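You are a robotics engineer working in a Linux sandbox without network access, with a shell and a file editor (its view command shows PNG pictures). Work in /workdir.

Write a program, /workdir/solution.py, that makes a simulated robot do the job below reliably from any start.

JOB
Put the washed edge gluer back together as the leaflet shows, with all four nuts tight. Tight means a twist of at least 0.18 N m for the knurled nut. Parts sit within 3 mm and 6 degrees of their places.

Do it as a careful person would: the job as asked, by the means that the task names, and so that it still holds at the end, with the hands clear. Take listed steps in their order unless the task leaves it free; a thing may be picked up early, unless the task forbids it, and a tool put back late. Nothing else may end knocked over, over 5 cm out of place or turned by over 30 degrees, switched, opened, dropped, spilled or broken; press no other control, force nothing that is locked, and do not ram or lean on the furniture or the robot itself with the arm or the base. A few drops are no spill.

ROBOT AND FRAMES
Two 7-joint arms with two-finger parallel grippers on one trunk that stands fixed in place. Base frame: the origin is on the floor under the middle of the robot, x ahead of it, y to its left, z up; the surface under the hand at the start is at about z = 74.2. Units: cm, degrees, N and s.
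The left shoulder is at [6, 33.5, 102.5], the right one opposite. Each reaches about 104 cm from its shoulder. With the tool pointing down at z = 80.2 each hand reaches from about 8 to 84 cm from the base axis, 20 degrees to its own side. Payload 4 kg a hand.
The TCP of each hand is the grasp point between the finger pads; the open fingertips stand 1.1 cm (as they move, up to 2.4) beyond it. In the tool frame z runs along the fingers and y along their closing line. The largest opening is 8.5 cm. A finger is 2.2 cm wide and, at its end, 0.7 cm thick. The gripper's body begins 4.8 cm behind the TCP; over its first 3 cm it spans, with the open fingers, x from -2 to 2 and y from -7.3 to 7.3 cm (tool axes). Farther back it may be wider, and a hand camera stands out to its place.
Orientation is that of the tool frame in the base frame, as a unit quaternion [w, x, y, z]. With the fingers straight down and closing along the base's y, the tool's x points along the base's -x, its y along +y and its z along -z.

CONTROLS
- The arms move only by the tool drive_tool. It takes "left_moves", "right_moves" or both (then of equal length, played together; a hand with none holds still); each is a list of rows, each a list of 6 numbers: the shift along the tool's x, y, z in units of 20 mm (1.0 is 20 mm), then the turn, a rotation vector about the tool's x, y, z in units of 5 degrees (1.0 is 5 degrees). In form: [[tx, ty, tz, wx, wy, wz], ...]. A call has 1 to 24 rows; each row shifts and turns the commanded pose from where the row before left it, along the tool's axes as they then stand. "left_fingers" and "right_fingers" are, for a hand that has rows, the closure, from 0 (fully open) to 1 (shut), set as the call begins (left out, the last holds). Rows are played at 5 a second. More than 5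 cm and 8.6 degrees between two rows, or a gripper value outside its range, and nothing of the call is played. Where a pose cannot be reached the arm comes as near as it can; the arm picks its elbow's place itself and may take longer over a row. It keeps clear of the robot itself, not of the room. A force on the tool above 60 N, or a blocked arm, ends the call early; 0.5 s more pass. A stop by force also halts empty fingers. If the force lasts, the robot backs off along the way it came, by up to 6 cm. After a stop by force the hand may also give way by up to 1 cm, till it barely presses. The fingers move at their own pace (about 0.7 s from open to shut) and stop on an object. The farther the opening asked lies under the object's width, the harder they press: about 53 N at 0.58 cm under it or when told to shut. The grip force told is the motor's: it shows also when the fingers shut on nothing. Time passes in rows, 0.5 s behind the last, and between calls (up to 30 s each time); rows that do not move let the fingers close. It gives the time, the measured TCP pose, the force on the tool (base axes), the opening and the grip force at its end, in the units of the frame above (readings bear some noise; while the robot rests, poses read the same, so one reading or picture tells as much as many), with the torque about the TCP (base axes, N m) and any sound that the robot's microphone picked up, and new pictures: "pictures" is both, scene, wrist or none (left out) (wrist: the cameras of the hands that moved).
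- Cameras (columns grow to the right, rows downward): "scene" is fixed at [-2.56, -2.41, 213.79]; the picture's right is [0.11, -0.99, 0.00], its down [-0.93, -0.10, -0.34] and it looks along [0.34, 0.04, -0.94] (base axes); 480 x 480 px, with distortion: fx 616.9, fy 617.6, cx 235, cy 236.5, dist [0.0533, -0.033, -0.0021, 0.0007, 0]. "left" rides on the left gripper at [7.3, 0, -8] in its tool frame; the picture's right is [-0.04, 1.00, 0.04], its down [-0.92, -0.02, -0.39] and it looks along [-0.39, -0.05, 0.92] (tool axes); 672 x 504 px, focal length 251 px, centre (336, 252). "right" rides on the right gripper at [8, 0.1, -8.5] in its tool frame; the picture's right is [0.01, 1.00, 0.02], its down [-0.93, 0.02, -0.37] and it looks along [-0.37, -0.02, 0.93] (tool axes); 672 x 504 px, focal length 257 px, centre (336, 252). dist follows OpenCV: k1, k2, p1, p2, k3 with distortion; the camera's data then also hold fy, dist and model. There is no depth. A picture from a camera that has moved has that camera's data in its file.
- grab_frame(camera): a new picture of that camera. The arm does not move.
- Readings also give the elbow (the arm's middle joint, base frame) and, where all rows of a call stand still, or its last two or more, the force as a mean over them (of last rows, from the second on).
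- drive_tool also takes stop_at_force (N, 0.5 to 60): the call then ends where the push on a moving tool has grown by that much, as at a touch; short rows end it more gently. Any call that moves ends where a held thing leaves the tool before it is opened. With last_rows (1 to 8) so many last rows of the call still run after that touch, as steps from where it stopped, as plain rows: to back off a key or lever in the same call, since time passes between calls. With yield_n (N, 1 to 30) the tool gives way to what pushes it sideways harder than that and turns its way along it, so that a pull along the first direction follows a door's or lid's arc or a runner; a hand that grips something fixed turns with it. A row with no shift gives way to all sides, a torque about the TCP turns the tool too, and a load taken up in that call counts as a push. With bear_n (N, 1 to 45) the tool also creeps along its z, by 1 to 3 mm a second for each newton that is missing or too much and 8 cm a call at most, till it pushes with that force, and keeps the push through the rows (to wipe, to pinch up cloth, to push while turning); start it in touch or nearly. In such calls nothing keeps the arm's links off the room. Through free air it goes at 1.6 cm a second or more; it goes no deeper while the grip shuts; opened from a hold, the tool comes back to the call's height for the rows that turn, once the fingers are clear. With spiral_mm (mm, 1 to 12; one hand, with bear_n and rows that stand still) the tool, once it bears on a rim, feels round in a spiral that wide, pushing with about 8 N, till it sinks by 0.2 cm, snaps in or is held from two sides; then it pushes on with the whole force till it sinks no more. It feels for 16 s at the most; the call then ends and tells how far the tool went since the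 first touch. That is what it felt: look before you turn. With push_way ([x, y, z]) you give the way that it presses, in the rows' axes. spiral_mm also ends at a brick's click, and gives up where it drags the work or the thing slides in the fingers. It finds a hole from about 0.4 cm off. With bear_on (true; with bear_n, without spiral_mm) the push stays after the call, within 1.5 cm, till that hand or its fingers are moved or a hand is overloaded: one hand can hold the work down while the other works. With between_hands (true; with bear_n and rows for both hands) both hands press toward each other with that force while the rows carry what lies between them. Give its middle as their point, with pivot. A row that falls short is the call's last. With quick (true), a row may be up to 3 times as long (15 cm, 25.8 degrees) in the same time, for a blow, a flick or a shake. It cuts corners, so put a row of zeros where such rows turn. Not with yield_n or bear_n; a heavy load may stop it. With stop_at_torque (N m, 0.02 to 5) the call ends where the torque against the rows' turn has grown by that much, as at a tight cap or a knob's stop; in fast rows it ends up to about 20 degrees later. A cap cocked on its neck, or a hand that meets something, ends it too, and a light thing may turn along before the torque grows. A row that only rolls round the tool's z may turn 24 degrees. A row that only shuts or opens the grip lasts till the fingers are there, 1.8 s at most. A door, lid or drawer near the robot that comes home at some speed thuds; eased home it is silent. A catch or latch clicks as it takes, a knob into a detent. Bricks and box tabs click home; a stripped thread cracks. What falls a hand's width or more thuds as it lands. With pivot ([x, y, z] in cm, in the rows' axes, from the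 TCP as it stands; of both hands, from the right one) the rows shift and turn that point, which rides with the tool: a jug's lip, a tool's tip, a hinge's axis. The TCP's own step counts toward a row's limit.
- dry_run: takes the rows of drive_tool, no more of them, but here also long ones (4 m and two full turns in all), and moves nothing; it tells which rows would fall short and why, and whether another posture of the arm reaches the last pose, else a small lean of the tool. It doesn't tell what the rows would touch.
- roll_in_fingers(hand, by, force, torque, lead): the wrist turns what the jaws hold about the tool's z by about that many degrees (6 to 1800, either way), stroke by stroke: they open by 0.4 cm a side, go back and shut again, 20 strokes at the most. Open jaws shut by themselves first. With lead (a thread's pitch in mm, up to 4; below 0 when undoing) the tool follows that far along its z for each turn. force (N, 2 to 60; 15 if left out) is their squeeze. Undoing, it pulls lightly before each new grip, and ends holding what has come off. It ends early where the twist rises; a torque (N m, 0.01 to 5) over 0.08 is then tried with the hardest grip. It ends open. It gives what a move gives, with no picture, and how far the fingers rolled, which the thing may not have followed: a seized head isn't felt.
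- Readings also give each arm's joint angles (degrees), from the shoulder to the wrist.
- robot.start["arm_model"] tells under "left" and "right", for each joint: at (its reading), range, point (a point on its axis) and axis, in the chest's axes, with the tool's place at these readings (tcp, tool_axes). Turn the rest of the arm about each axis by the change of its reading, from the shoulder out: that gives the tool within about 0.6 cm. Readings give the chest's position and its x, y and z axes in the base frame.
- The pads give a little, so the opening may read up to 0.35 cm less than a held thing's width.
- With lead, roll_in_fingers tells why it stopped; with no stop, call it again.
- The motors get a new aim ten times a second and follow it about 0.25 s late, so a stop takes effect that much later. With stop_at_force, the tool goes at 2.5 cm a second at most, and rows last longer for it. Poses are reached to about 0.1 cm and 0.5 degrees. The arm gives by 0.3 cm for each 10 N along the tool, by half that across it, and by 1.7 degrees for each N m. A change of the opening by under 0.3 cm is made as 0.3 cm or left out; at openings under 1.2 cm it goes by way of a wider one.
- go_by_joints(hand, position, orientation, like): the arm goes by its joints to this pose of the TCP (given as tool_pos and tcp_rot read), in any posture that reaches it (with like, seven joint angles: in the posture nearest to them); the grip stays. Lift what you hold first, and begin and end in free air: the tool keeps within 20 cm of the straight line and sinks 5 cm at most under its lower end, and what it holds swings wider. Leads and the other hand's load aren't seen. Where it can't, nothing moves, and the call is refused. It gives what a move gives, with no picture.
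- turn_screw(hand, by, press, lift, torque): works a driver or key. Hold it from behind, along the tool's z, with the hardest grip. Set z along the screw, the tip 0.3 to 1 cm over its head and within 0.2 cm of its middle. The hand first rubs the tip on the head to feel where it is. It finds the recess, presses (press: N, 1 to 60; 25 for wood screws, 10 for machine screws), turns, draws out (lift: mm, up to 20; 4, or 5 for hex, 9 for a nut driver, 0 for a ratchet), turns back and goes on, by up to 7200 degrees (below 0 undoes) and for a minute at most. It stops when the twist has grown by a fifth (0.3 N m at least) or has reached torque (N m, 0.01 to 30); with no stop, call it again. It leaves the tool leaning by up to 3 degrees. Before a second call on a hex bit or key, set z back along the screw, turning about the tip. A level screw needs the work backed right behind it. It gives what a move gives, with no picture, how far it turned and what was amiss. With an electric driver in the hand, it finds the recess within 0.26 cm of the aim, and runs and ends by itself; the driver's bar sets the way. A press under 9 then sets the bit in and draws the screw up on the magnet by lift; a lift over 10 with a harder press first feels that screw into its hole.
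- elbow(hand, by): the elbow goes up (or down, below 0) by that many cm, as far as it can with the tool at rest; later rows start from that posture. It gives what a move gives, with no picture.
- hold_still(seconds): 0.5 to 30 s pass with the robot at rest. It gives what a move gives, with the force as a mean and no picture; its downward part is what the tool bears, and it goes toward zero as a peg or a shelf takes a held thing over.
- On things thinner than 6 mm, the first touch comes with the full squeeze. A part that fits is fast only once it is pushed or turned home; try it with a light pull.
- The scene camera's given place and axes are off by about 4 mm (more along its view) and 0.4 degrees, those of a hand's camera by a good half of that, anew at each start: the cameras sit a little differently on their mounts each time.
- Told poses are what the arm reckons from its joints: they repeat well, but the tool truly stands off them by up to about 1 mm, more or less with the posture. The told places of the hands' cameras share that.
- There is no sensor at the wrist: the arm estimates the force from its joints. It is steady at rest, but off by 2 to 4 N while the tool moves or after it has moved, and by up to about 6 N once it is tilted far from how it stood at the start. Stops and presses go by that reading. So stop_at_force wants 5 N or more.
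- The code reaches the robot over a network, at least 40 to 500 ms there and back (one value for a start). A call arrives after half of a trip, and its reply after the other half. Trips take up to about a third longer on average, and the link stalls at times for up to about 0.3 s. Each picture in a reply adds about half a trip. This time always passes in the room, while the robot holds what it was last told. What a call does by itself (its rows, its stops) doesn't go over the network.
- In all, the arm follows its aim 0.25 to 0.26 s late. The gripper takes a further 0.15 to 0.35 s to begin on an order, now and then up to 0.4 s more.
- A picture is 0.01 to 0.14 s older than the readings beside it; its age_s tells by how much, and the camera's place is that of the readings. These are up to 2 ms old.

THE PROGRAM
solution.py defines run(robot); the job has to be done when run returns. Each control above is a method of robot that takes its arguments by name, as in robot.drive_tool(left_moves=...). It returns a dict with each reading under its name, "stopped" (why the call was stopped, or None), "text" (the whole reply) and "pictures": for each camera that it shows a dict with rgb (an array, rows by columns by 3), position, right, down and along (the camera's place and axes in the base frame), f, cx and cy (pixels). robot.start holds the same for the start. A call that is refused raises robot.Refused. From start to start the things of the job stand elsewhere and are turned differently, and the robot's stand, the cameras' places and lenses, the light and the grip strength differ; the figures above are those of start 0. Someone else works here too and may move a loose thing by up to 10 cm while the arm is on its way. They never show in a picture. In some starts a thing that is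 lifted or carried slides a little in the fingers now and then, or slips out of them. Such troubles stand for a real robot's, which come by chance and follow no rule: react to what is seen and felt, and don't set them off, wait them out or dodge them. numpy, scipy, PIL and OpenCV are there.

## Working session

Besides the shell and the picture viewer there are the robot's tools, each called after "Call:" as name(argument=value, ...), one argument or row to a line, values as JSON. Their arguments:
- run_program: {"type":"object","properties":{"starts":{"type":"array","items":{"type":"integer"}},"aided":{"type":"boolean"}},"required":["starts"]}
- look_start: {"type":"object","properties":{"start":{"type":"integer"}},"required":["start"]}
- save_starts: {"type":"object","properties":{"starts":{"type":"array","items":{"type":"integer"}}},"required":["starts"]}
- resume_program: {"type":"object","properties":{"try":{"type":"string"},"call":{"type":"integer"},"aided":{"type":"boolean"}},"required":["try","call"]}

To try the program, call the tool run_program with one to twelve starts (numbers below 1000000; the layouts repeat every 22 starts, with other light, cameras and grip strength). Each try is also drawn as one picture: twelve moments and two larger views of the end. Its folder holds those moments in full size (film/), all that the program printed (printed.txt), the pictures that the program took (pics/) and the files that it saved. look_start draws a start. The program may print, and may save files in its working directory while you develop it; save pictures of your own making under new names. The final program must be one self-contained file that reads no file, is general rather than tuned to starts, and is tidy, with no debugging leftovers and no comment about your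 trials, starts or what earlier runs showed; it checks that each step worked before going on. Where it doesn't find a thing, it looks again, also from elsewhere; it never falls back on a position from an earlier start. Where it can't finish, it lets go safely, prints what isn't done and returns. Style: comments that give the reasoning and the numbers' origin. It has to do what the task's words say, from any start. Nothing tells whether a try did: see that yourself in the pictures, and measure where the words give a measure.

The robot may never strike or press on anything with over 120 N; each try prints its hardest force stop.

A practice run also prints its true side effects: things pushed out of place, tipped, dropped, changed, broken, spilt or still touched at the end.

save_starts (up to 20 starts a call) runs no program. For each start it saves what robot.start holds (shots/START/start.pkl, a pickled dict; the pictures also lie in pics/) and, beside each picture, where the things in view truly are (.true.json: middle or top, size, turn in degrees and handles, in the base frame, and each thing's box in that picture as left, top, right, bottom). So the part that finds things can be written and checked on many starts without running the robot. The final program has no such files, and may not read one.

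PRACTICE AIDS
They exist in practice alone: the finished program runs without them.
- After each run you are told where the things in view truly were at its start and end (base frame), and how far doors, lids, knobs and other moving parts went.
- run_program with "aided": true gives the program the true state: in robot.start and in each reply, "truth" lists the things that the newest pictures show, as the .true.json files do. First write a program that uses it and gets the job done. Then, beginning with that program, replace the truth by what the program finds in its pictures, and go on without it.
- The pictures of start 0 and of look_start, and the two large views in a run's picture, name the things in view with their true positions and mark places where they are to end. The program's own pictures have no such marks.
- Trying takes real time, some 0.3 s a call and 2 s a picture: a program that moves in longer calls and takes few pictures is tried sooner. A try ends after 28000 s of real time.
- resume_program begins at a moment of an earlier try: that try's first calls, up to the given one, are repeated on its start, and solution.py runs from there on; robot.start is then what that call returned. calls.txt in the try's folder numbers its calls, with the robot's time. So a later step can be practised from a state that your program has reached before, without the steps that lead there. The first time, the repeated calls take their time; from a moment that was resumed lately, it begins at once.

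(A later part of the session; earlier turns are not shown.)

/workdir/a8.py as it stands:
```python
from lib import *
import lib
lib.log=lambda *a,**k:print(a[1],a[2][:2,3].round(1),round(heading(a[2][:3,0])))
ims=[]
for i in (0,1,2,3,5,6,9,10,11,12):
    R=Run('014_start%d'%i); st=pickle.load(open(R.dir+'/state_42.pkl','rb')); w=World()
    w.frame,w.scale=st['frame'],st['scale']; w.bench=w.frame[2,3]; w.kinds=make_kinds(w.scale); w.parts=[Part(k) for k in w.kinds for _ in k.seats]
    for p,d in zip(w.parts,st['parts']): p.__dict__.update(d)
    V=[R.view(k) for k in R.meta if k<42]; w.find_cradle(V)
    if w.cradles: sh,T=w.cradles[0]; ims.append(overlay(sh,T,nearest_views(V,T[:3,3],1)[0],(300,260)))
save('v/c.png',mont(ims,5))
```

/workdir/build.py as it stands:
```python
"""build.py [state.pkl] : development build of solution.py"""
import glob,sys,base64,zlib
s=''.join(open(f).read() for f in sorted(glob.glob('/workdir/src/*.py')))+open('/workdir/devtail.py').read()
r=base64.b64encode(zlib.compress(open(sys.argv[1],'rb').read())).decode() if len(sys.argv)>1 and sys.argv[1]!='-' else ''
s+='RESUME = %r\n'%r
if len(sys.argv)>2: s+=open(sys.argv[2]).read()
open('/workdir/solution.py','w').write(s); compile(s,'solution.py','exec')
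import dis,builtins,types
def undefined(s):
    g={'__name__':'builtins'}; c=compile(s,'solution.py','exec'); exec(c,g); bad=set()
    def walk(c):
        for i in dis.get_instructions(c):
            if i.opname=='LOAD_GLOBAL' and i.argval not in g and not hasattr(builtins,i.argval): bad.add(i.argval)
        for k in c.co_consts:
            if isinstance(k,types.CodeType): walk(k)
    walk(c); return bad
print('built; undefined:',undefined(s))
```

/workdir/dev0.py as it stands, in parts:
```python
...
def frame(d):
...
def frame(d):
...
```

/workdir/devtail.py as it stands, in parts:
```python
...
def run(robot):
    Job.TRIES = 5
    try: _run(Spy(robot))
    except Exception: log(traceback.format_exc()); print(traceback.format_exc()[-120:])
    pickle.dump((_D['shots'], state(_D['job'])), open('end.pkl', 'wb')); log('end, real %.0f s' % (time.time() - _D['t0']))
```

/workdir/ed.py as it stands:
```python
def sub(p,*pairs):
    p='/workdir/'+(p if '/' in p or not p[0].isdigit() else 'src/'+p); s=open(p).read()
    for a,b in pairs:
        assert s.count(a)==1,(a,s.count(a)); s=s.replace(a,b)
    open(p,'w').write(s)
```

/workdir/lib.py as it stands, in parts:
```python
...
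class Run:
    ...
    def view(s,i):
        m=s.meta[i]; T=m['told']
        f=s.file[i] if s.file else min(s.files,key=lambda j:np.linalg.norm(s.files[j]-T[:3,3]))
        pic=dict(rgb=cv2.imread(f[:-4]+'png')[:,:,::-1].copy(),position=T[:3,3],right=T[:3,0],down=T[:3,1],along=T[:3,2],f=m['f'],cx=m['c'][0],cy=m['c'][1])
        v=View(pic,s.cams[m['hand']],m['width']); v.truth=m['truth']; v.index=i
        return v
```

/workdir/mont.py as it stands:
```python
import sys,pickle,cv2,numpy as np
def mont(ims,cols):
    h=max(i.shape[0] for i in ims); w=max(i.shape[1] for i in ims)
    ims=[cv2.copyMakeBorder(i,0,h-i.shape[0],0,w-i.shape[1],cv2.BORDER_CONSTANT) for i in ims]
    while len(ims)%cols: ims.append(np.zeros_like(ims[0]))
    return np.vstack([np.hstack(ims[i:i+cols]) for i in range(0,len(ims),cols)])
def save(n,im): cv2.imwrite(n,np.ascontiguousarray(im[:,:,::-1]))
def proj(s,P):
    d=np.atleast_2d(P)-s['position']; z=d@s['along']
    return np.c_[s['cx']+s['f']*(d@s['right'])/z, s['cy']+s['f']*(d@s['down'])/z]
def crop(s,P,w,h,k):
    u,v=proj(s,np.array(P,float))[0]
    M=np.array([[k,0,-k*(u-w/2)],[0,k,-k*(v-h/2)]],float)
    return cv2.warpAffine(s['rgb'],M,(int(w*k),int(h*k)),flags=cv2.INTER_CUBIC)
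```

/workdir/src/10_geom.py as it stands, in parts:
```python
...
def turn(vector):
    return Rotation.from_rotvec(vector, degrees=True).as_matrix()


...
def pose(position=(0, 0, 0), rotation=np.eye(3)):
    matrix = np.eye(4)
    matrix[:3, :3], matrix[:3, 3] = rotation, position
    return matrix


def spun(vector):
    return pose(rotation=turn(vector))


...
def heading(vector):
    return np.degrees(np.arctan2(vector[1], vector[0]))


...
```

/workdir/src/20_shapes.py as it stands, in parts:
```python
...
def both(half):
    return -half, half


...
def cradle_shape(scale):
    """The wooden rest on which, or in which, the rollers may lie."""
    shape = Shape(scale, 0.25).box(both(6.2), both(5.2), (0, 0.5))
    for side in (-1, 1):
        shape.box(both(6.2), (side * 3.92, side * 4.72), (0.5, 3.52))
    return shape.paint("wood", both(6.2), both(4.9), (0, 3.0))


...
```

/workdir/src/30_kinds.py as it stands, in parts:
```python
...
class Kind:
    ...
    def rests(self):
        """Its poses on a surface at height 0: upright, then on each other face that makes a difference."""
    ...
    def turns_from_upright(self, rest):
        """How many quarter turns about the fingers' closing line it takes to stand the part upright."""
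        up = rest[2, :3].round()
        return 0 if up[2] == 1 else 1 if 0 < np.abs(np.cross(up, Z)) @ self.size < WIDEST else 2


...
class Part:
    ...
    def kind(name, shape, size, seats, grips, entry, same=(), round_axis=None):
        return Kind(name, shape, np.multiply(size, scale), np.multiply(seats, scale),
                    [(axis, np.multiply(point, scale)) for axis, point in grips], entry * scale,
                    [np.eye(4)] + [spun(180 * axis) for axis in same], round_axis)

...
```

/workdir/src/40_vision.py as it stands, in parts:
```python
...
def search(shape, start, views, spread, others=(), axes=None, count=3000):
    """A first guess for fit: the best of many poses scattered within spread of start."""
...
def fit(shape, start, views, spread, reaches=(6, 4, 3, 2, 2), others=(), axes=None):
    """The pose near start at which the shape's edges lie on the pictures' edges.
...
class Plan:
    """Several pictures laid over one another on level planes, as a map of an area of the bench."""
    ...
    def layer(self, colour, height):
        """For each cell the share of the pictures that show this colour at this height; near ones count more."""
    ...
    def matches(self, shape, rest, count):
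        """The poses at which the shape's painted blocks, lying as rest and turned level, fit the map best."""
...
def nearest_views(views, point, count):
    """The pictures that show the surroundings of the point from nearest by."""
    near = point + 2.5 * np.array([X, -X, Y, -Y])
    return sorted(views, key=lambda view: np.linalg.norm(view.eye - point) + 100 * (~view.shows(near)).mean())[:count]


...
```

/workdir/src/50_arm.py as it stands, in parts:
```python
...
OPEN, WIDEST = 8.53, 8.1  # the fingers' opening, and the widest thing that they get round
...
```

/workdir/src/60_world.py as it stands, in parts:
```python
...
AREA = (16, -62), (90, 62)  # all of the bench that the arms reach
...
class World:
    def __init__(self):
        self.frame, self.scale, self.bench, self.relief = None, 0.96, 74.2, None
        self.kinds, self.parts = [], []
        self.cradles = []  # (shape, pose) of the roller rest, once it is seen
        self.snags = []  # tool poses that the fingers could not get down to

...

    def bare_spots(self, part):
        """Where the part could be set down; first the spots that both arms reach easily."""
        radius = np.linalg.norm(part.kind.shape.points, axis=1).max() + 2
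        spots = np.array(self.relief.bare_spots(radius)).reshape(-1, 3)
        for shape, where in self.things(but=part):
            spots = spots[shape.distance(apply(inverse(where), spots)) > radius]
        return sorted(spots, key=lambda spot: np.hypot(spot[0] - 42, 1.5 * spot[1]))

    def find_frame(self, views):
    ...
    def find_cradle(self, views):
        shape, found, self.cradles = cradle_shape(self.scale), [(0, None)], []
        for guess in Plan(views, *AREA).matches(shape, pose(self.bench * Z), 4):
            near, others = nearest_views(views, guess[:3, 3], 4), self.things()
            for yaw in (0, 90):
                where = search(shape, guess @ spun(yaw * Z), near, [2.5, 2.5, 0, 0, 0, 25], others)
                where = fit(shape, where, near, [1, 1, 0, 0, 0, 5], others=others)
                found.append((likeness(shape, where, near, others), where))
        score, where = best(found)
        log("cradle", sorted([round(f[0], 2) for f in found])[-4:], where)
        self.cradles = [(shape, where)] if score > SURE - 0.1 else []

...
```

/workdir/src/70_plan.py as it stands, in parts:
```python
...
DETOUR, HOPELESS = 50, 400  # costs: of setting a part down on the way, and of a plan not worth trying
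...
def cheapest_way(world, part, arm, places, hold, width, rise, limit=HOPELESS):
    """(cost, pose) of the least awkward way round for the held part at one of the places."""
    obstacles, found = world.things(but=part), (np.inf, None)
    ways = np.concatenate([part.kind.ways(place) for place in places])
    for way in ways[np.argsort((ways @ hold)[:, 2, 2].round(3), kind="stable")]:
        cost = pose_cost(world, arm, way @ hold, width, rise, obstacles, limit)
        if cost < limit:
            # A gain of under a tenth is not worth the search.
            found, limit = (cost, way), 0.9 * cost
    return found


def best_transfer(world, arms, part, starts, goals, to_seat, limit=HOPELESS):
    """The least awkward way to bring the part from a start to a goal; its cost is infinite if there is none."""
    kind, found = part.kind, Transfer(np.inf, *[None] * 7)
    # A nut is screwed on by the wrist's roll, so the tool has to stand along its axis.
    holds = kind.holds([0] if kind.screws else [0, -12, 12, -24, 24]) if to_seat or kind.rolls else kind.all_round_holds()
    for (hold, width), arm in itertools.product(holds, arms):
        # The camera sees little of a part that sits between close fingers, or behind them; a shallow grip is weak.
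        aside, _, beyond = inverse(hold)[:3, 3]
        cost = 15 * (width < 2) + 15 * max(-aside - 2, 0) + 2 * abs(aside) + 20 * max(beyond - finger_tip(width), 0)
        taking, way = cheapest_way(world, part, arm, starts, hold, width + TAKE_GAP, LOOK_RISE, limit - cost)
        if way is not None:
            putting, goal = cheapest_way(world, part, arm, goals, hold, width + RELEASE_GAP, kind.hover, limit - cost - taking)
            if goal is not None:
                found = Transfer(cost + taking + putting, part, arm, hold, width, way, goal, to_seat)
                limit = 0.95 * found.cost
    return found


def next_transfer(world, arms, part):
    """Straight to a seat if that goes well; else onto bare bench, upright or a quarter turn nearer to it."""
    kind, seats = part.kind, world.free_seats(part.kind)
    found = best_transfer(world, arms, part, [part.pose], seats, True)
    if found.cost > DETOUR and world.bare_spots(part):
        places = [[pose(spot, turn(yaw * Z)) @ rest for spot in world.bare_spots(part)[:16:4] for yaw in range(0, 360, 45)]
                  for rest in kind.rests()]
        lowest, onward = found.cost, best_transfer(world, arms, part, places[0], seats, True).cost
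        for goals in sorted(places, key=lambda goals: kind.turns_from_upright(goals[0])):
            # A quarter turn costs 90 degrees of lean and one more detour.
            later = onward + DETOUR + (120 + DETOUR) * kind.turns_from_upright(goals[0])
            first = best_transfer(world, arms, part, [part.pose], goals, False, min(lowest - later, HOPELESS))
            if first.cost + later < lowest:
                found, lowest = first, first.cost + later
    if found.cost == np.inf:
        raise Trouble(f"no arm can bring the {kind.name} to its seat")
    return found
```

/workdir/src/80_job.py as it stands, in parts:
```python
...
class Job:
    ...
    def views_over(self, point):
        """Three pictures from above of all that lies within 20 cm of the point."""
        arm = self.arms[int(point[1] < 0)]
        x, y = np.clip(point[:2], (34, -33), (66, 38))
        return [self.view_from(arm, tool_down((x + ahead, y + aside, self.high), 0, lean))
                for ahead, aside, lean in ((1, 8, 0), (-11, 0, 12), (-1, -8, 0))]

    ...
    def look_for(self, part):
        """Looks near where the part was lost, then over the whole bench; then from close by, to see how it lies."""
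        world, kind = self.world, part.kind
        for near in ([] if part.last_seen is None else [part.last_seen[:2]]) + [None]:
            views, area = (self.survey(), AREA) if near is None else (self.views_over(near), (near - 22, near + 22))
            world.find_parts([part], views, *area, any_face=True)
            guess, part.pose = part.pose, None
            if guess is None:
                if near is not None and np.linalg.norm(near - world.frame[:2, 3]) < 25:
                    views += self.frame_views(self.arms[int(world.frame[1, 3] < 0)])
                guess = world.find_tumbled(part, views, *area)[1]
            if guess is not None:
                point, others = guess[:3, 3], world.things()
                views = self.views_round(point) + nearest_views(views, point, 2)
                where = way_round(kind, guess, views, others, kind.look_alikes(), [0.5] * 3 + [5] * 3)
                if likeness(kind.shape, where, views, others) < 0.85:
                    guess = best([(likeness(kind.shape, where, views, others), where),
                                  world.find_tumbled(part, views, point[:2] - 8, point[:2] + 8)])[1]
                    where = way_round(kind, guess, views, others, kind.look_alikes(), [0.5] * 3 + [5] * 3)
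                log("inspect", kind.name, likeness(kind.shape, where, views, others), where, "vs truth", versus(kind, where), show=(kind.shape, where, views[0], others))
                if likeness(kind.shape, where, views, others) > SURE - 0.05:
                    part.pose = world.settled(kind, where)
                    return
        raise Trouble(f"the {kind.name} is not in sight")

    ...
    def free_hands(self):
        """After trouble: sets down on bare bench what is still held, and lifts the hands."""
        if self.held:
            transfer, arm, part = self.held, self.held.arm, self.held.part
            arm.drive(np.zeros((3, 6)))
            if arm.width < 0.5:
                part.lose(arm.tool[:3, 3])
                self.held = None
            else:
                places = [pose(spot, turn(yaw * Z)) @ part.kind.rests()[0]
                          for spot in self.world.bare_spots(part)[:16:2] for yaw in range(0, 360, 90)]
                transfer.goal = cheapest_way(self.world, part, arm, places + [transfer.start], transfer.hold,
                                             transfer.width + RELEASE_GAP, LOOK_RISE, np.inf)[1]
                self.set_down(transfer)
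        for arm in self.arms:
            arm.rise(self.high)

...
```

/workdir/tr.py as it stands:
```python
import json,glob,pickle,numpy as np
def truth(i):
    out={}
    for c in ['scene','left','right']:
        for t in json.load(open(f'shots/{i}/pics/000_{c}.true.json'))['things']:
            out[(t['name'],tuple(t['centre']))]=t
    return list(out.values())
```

View /workdir/v/c.png

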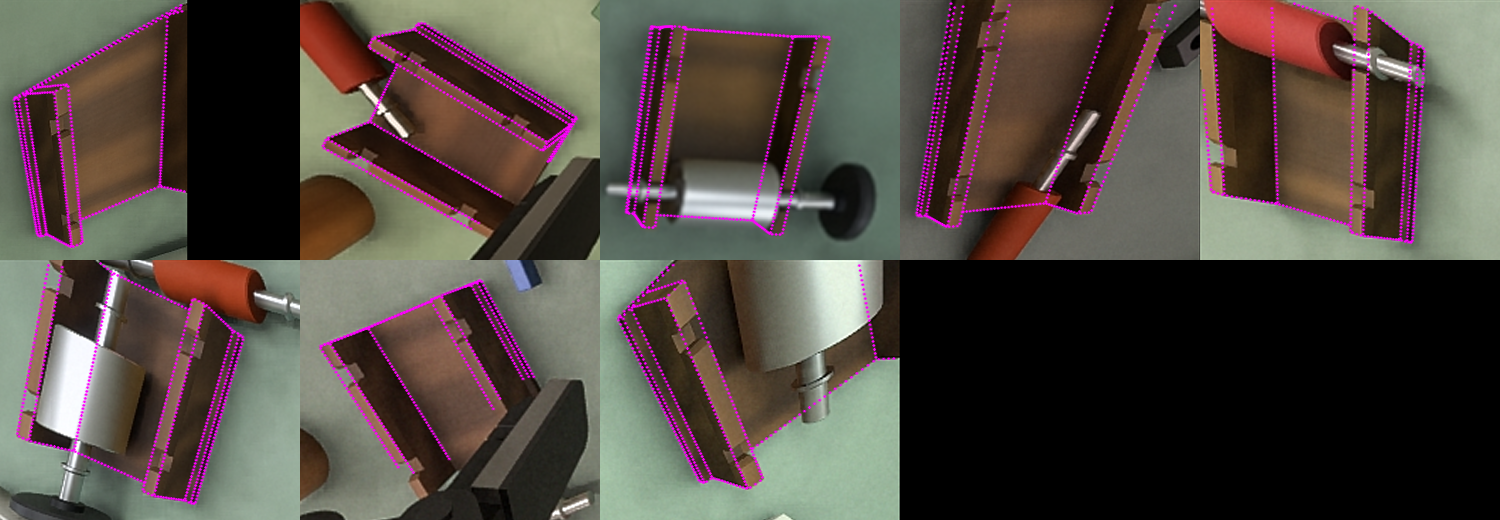

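```bash
cd /workdir && tail -3 o1.txt; python - <<'E'
from ed import sub
sub('60_world.py',('''            for yaw in (0, 90):
                where = search(shape, guess @ spun(yaw * Z), near, [2.5, 2.5, 0, 0, 0, 25], others)''','''            for yaw in range(0, 180, 30):
                where = search(shape, guess @ spun(yaw * Z), near, [2.5, 2.5, 0, 0, 0, 15], others)'''),
('''sorted([round(f[0], 2) for f in found])[-4:]''','''sorted([round(float(f[0]), 2) for f in found])[-4:]'''))
sub('70_plan.py',('''            # A gain of under a tenth is not worth the search.
            found, limit = (cost, way), 0.9 * cost
''','''            # A small gain is not worth the search.
            found, limit = (cost, way), 0.9 * cost - 1
'''),
('''        places = [[pose(spot, turn(yaw * Z)) @ rest for spot in world.bare_spots(part)[:16:4] for yaw in range(0, 360, 45)]
                  for rest in kind.rests()]
''','''        places = [world.bare_places(part) @ rest for rest in kind.rests()]
'''),('''and world.bare_spots(part):''','''and len(world.bare_places(part)):'''))
sub('60_world.py',('''    def bare_spots(self, part):
        """Where the part could be set down; first the spots that both arms reach easily."""''','''    def bare_places(self, part):
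        """Some poses on the bench with room for the part, within both arms' reach if there are such."""'''),
('''        return sorted(spots, key=lambda spot: np.hypot(spot[0] - 42, 1.5 * spot[1]))
''','''        spots = sorted(spots, key=lambda spot: np.hypot(spot[0] - 42, 1.5 * spot[1]))[:20]
        # They differ from call to call, so a place that led nowhere is not chosen again and again.
        return np.array([pose(spot, turn(self.random.uniform(0, 360) * Z)) for spot in 2 * spots])
'''),
('''        self.kinds, self.parts = [], []
''','''        self.kinds, self.parts, self.random = [], [], np.random.default_rng(0)
'''))
sub('80_job.py',('''                places = [pose(spot, turn(yaw * Z)) @ part.kind.rests()[0]
                          for spot in self.world.bare_spots(part)[:16:2] for yaw in range(0, 360, 90)]
''','''                places = [place @ part.kind.rests()[0] for place in self.world.bare_places(part)]
'''))
sub('devtail.py',("Job.TRIES = 5","Job.TRIES = 8"))
E
sed -i 's/for i in (0,1,2,3,5,6,9,10,11,12)/for i in (5,11,12)/' a8.py; python a8.py; python build.py
```

```text
5 delivery table [00-1] r96(36/54) l0(0/0) l0(0/0) l0(0/0) l0(0/0); [010] r7(0/0) r0(0/0) r0(0/0) r0(0/0) r0(0/0); [0-10] r94(54/36) l7(0/0); [-100] r1(0/0) r0(0/0) r0(0/0) r0(0/0) r0(0/0); [100] r95(36/54) l1(0/0) 28s
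5 feed table [00-1] r96(36/54) l0(0/0) l0(0/0) l0(0/0) l0(0/0); [010] r96(54/36) l3(0/0); [0-10] r1(0/0) r95(36/54) l1(0/0); [-100] r2(0/0) r95(36/54) l2(0/0); [100] r2(0/0) r95(36/54) l2(0/0) 13s
5 side guide [010] r112(36/54) l5(0/0); [-100] r98(36/54) r10(0/0) 4s
[0.4, 0.42, 0.46, 0.47] [57.2 28.1] 153
[0.31, 0.34, 0.45, 0.53] [52.1 25. ] 131
[0.41, 0.48, 0.48, 0.77] [61.5 22.2] -165
built; undefined: set()
```

```bash
cd /workdir && (timeout 550 python tp2.py 5 11 > o1.txt 2>&1 &) ; cat > a9.py <<'E'
from lib import *
ims=[]
for i in (5,11):
    R=Run('014_start%d'%i); V=[R.view(k) for k in R.meta if k<42]; b=R.st['frame'][2,3]
    P=Plan(V,*AREA); L=P.layer('wood',b+1.5); G=P.matches(cradle_shape(R.scale),pose(b*Z),4); print([(g[:2,3].round(1),round(heading(g[:3,0]))) for g in G])
    ims+=[cv2.resize(np.dstack([L*255]*3).astype(np.uint8)[::-1,::-1],(672,400)),nearest_views(V,np.array([55,26,b]),1)[0].rgb[:400]]
save('v/c.png',mont(ims,2))
E
python a9.py
```

```text
[(array([57.8, 26.8]), 66), (array([ 58.4, -11.2]), 0), (array([ 58.4, -11. ]), 0), (array([ 58.4, -10.8]), 0)]
[(array([52.2, 25.4]), 132), (array([43., 62.]), 0), (array([43., 52.]), 0), (array([43.6, 58.4]), 90)]
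```

View /workdir/v/c.png

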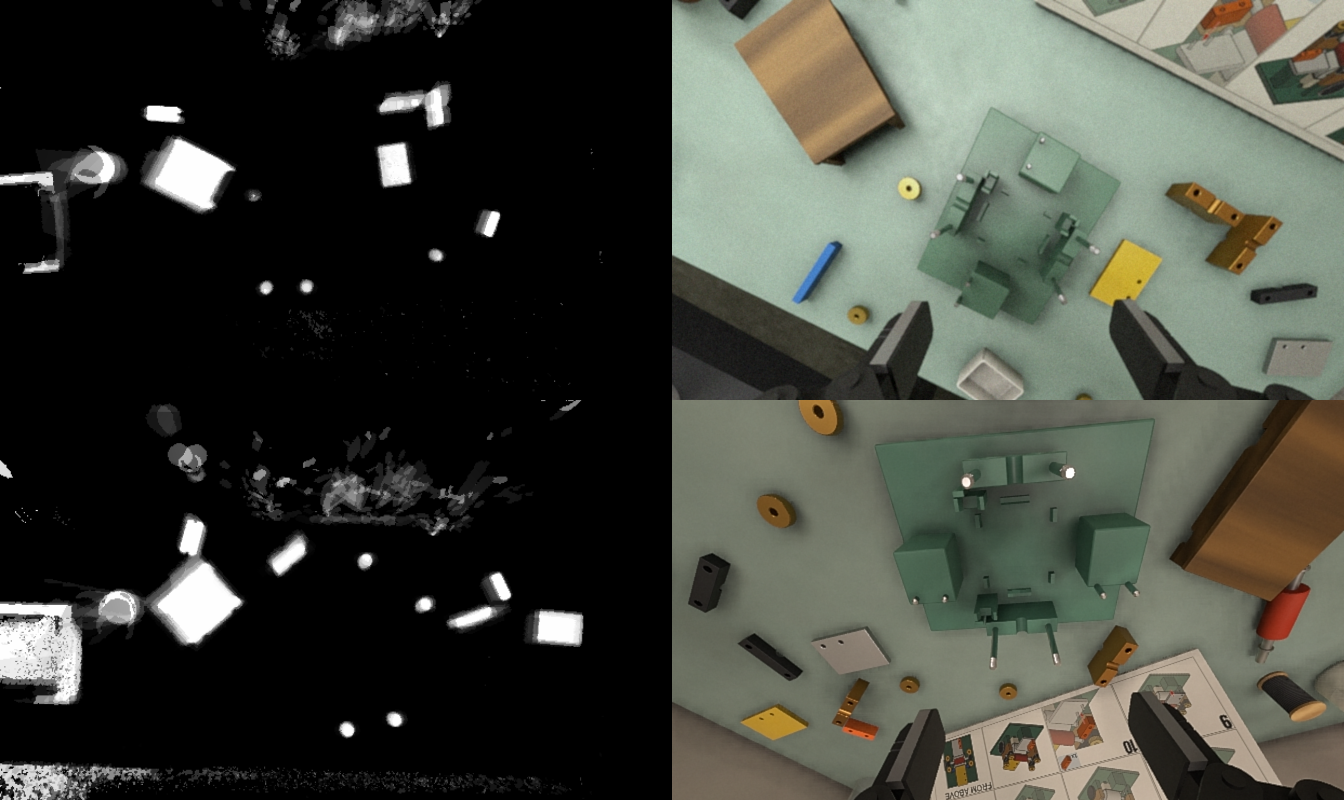

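```bash
cd /workdir && python - <<'E'
from ed import sub
sub('60_world.py',('''            for yaw in range(0, 180, 30):
                where = search(shape, guess @ spun(yaw * Z), near, [2.5, 2.5, 0, 0, 0, 15], others)
                where = fit(shape, where, near, [1, 1, 0, 0, 0, 5], others=others)''','''            for yaw, flip in itertools.product((0, 90), (0, 180)):
                where = search(shape, guess @ spun(yaw * Z) @ spun(flip * X), near, [2.5, 2.5, 0, 0, 0, 20], others)
                where = fit(shape, where, near, [1, 1, 0.2, 2, 2, 5], others=others)'''),
('''Plan(views, *AREA).matches(shape, pose(self.bench * Z), 4)''','''Plan(views, *AREA).matches(shape, pose((self.bench + 1.76 * self.scale) * Z), 3)'''))
sub('20_shapes.py',('both(5.2), (0, 0.5))','both(5.2), (-1.76, -1.26))'),('(0.5, 3.52))','(-1.26, 1.76))'),('both(4.9), (0, 3.0))','both(4.9), both(1.5))'))
E
python a8.py; sleep 200; cat o1.txt | cut -c1-260; python build.py
```

```text
[0.47, 0.5, 0.58, 0.9] [57.8 26.3] 63
[0.47, 0.49, 0.57, 0.89] [52.4 25.3] 132
[0.43, 0.47, 0.68, 0.82] [61.6 22. ] -165
5 glue pan [00-1] r93(54/36) r95(36/54) r4(0/0); [010] r97(54/36) r4(0/0); [-100] r92(36/54) r4(0/0) 8s
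5 glue wiper [00-1] l112(36/54) r119(36/54) r61(0/0); [010] r113(36/54) r121(36/54) l62(0/0); [0-10] l112(36/54) r114(54/36) r60(0/0); [-100] r119(54/36) l61(0/0); [100] l111(54/36) r60(0/0) 8s
5 bearing block [010] l114(54/36) l3(0/0); [-100] r98(36/54) r3(0/0) 2s
5 bearing cap [00-1] l131(36/54) r99(36/54) r4(0/0); [010] l62(18/18) r113(54/36) r5(0/0); [-100] l45(0/0) l121(36/54) l5(0/0) 6s
5 knurled nut [00-1] l96(36/54) l2(0/0) r98(54/36) l0(0/0); [010] l97(36/54) l0(0/0) 29s
5 delivery table [00-1] r95(36/54) r1(0/0) r96(36/54) l6(0/0); [010] r7(0/0) l154(54/36) l1(0/0); [0-10] l97(54/36) l1(0/0); [-100] r1(0/0) r98(36/54) l5(0/0); [100] r94(36/54) l6(0/0) 8s
5 feed table [00-1] r97(36/54) l0(0/0) l99(54/36) r4(0/0); [010] r94(54/36) r2(0/0); [0-10] r1(0/0) r96(36/54) l1(0/0); [-100] r2(0/0) r94(36/54) r4(0/0); [100] r3(0/0) r95(36/54) l2(0/0) 6s
5 side guide [010] r110(36/54) l6(0/0); [-100] r99(36/54) l4(0/0) 2s
11 glue pan [00-1] r96(54/36) r98(36/54) r6(0/0); [010] l2(0/0) l0(0/0) l0(0/0) l0(0/0) l1(0/0); [-100] l94(54/36) l4(0/0) 8s
11 glue wiper [00-1] l108(36/54) l108(36/54) l88(12/12); [010] r161(36/54) r108(36/54) r50(0/0); [0-10] r185(36/54) r175(36/54) r51(0/0); [-100] l108(54/36) l58(0/0); [100] l110(54/36) l50(0/0) 7s
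11 bearing block [010] l113(36/54) l13(0/0); [-100] l17(0/0) l93(36/54) l10(0/0) 7s
11 bearing cap [00-1] r103(36/54) r103(36/54) r12(0/0); [010] r111(36/54) r6(0/0); [-100] r98(36/54) r5(0/0) 5s
11 knurled nut [00-1] r95(36/54) r103(54/36) r0(0/0); [010] l114(54/36) r0(0/0) 29s
11 delivery table [00-1] r94(36/54) l99(36/54) r3(0/0); [010] r1(0/0) r94(36/54) r1(0/0); [0-10] r94(54/36) l5(0/0); [-100] r107(36/54) l99(54/36) r2(0/0); [100] r107(36/54) l99(54/36) l4(0/0) 6s
11 feed table [00-1] r94(36/54) l148(36/54) l6(0/0); [010] r94(36/54) r5(0/0); [0-10] r0(0/0) r0(0/0) r0(0/0) r1(0/0) r93(54/36); [-100] r94(36/54) l7(0/0); [100] r97(36/54) l26(0/0) 13s
11 side guide [010] r108(36/54) l9(0/0); [-100] r97(36/54) l7(0/0) 2s
built; undefined: set()
```

```bash
cd /workdir && python - <<'E'
from ed import sub
sub('70_plan.py',('0.9 * cost - 1','0.9 * cost - 3'),('limit = 0.95 * found.cost','limit = 0.95 * found.cost - 2'),
('''        places = [world.bare_places(part) @ rest for rest in kind.rests()]
''','''        # A part on its side is easiest to stand up when its top points toward the robot.
        places = [sorted(world.bare_places(part) @ rest, key=lambda place: place[0, 2]) for rest in kind.rests()]
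'''))
E
python tp2.py 11 | cut -c1-230; python build.py
```

```text
11 glue pan [00-1] r96(54/36) r5(0/0) r108(36/54) r8(0/0); [010] l2(0/0) l119(54/36) l4(0/0); [-100] l94(54/36) l7(0/0) 7s
11 glue wiper [00-1] l108(36/54) l15(0/0) l15(0/0) l15(0/0) l15(0/0); [010] r167(36/54) r17(0/0) r15(0/0) r15(0/0) r15(0/0); [0-10] l109(36/54) l17(0/0) l15(0/0) l18(0/0) l16(0/0); [-100] l108(36/54) l69(0/0); [100] l108(54/36) l4
11 bearing block [010] l119(36/54) l17(0/0); [-100] l17(0/0) l100(36/54) l13(0/0) 7s
11 bearing cap [00-1] r103(36/54) r104(36/54) r6(0/0); [010] r111(36/54) r6(0/0); [-100] r99(36/54) r6(0/0) 4s
11 knurled nut [00-1] r97(36/54) l97(36/54) r4(0/0); [010] l114(54/36) r0(0/0) 19s
11 delivery table [00-1] r94(36/54) l97(54/36) l7(0/0); [010] r1(0/0) l99(54/36) r3(0/0); [0-10] r94(54/36) l4(0/0); [-100] r107(36/54) l100(54/36) l6(0/0); [100] r107(36/54) l99(54/36) l6(0/0) 5s
11 feed table [00-1] r93(36/54) r2(0/0) l101(54/36) l4(0/0); [010] r94(36/54) l8(0/0); [0-10] r2(0/0) l100(54/36) l8(0/0); [-100] r94(36/54) l6(0/0); [100] r94(36/54) l6(0/0) 9s
11 side guide [010] r108(36/54) l7(0/0); [-100] r97(36/54) l6(0/0) 2s
built; undefined: set()
```

```bash
cd /workdir && python - <<'E'
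from ed import sub
sub('70_plan.py',('''        # A part on its side is easiest to stand up when its top points toward the robot.
        places = [sorted(world.bare_places(part) @ rest, key=lambda place: place[0, 2]) for rest in kind.rests()]
''','''        places = [list(world.bare_places(part) @ rest) for rest in kind.rests()]
'''),
('''            # A quarter turn costs 90 degrees of lean and one more detour.
            later = onward + DETOUR + (120 + DETOUR) * kind.turns_from_upright(goals[0])
''','''            # A quarter turn costs some 120, most of it lean, and one more detour.
            turns = kind.turns_from_upright(goals[0])
            later = onward + DETOUR + (120 + DETOUR) * turns
            if turns == 1 == kind.turns_from_upright(part.pose) and later < lowest:
                # If the part can only be moved, then to a place where it can be stood up.
                standing_up = best_transfer(world, arms, part, goals, places[0], False)
                goals = [standing_up.start] if standing_up.cost < np.inf else goals
'''))
sub('30_kinds.py',('''        up = rest[2, :3].round()
        return 0 if up[2] == 1 else 1 if 0 < np.abs(np.cross(up, Z)) @ self.size < WIDEST else 2
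''','''        up = np.abs(rest[2, :3]).argmax()
        if up == 2:
            return 0 if rest[2, 2] > 0 else 2
        return 1 if self.size[1 - up] < WIDEST else 2
'''))
E
python tp2.py 11 | cut -c1-230; python build.py
```

```text
11 glue pan [00-1] r96(54/36) r98(36/54) r8(0/0); [010] r29(0/0) r92(54/36) r45(0/0); [-100] l94(54/36) l4(0/0) 11s
11 glue wiper [00-1] r182(36/54) r169(54/36) r84(0/0); [010] l109(36/54) l109(54/36) l111(36/54) l155(36/54) l75(0/0); [0-10] r20(0/0) r132(36/54) r109(54/36) r112(36/54) r135(54/36); [-100] l108(54/36) l67(0/0); [100] l108(54/36)
11 bearing block [010] l113(36/54) l24(12/12); [-100] l27(0/0) l93(36/54) l17(0/0) 13s
11 bearing cap [00-1] r105(36/54) l57(18/18) l117(36/54) l7(0/0); [010] r118(36/54) r8(0/0); [-100] r103(36/54) r6(0/0) 18s
11 knurled nut [00-1] r95(36/54) r100(36/54) r2(0/0); [010] l116(54/36) r0(0/0) 20s
11 delivery table [00-1] r99(36/54) l100(36/54) l5(0/0); [010] r9(0/0) l97(54/36) r1(0/0); [0-10] r94(54/36) r3(0/0); [-100] r107(36/54) l100(36/54) l5(0/0); [100] r110(36/54) l99(54/36) l4(0/0) 8s
11 feed table [00-1] r94(36/54) l105(36/54) l8(0/0); [010] r94(36/54) l4(0/0); [0-10] r1(0/0) l99(54/36) l6(0/0); [-100] r94(36/54) l5(0/0); [100] r94(36/54) l8(0/0) 15s
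11 side guide [010] r108(36/54) l8(0/0); [-100] r97(36/54) l8(0/0) 1s
built; undefined: set()
```

```bash
cd /workdir && python - <<'E'
from ed import sub
sub('70_plan.py',('''best_transfer(world, arms, part, goals, places[0], False)''','''best_transfer(world, [arm_for(arms, part.pose[:3, 3])], part, goals, places[0], False)'''))
s=open('src/50_arm.py').read()
s+='''def arm_for(arms, point):
    return max(arms, key=lambda arm: arm.side * point[1])


'''
open('src/50_arm.py','w').write(s)
s=open('src/80_job.py').read()
s=s.replace('self.arms[int(point[1] < 0)]','arm_for(self.arms, point)').replace('self.arms[int(world.frame[1, 3] < 0)]','arm_for(self.arms, world.frame[:3, 3])')
open('src/80_job.py','w').write(s)
E
python tp2.py 11 | cut -c1-230|head -3; python build.py
```

```text
11 glue pan [00-1] r96(54/36) r98(36/54) r8(0/0); [010] l6(0/0) l139(36/54) l14(0/0); [-100] l94(54/36) l4(0/0) 8s
11 glue wiper [00-1] r182(36/54) r169(54/36) r84(0/0); [010] l109(36/54) l17(0/0) l108(36/54) l89(12/12); [0-10] r19(0/0) r112(36/54) r137(54/36) r50(0/0); [-100] l108(54/36) l64(0/0); [100] l108(54/36) l49(0/0) 10s
11 bearing block [010] l112(36/54) l11(0/0); [-100] l27(0/0) l93(36/54) l10(0/0) 15s
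built; undefined: set()
```

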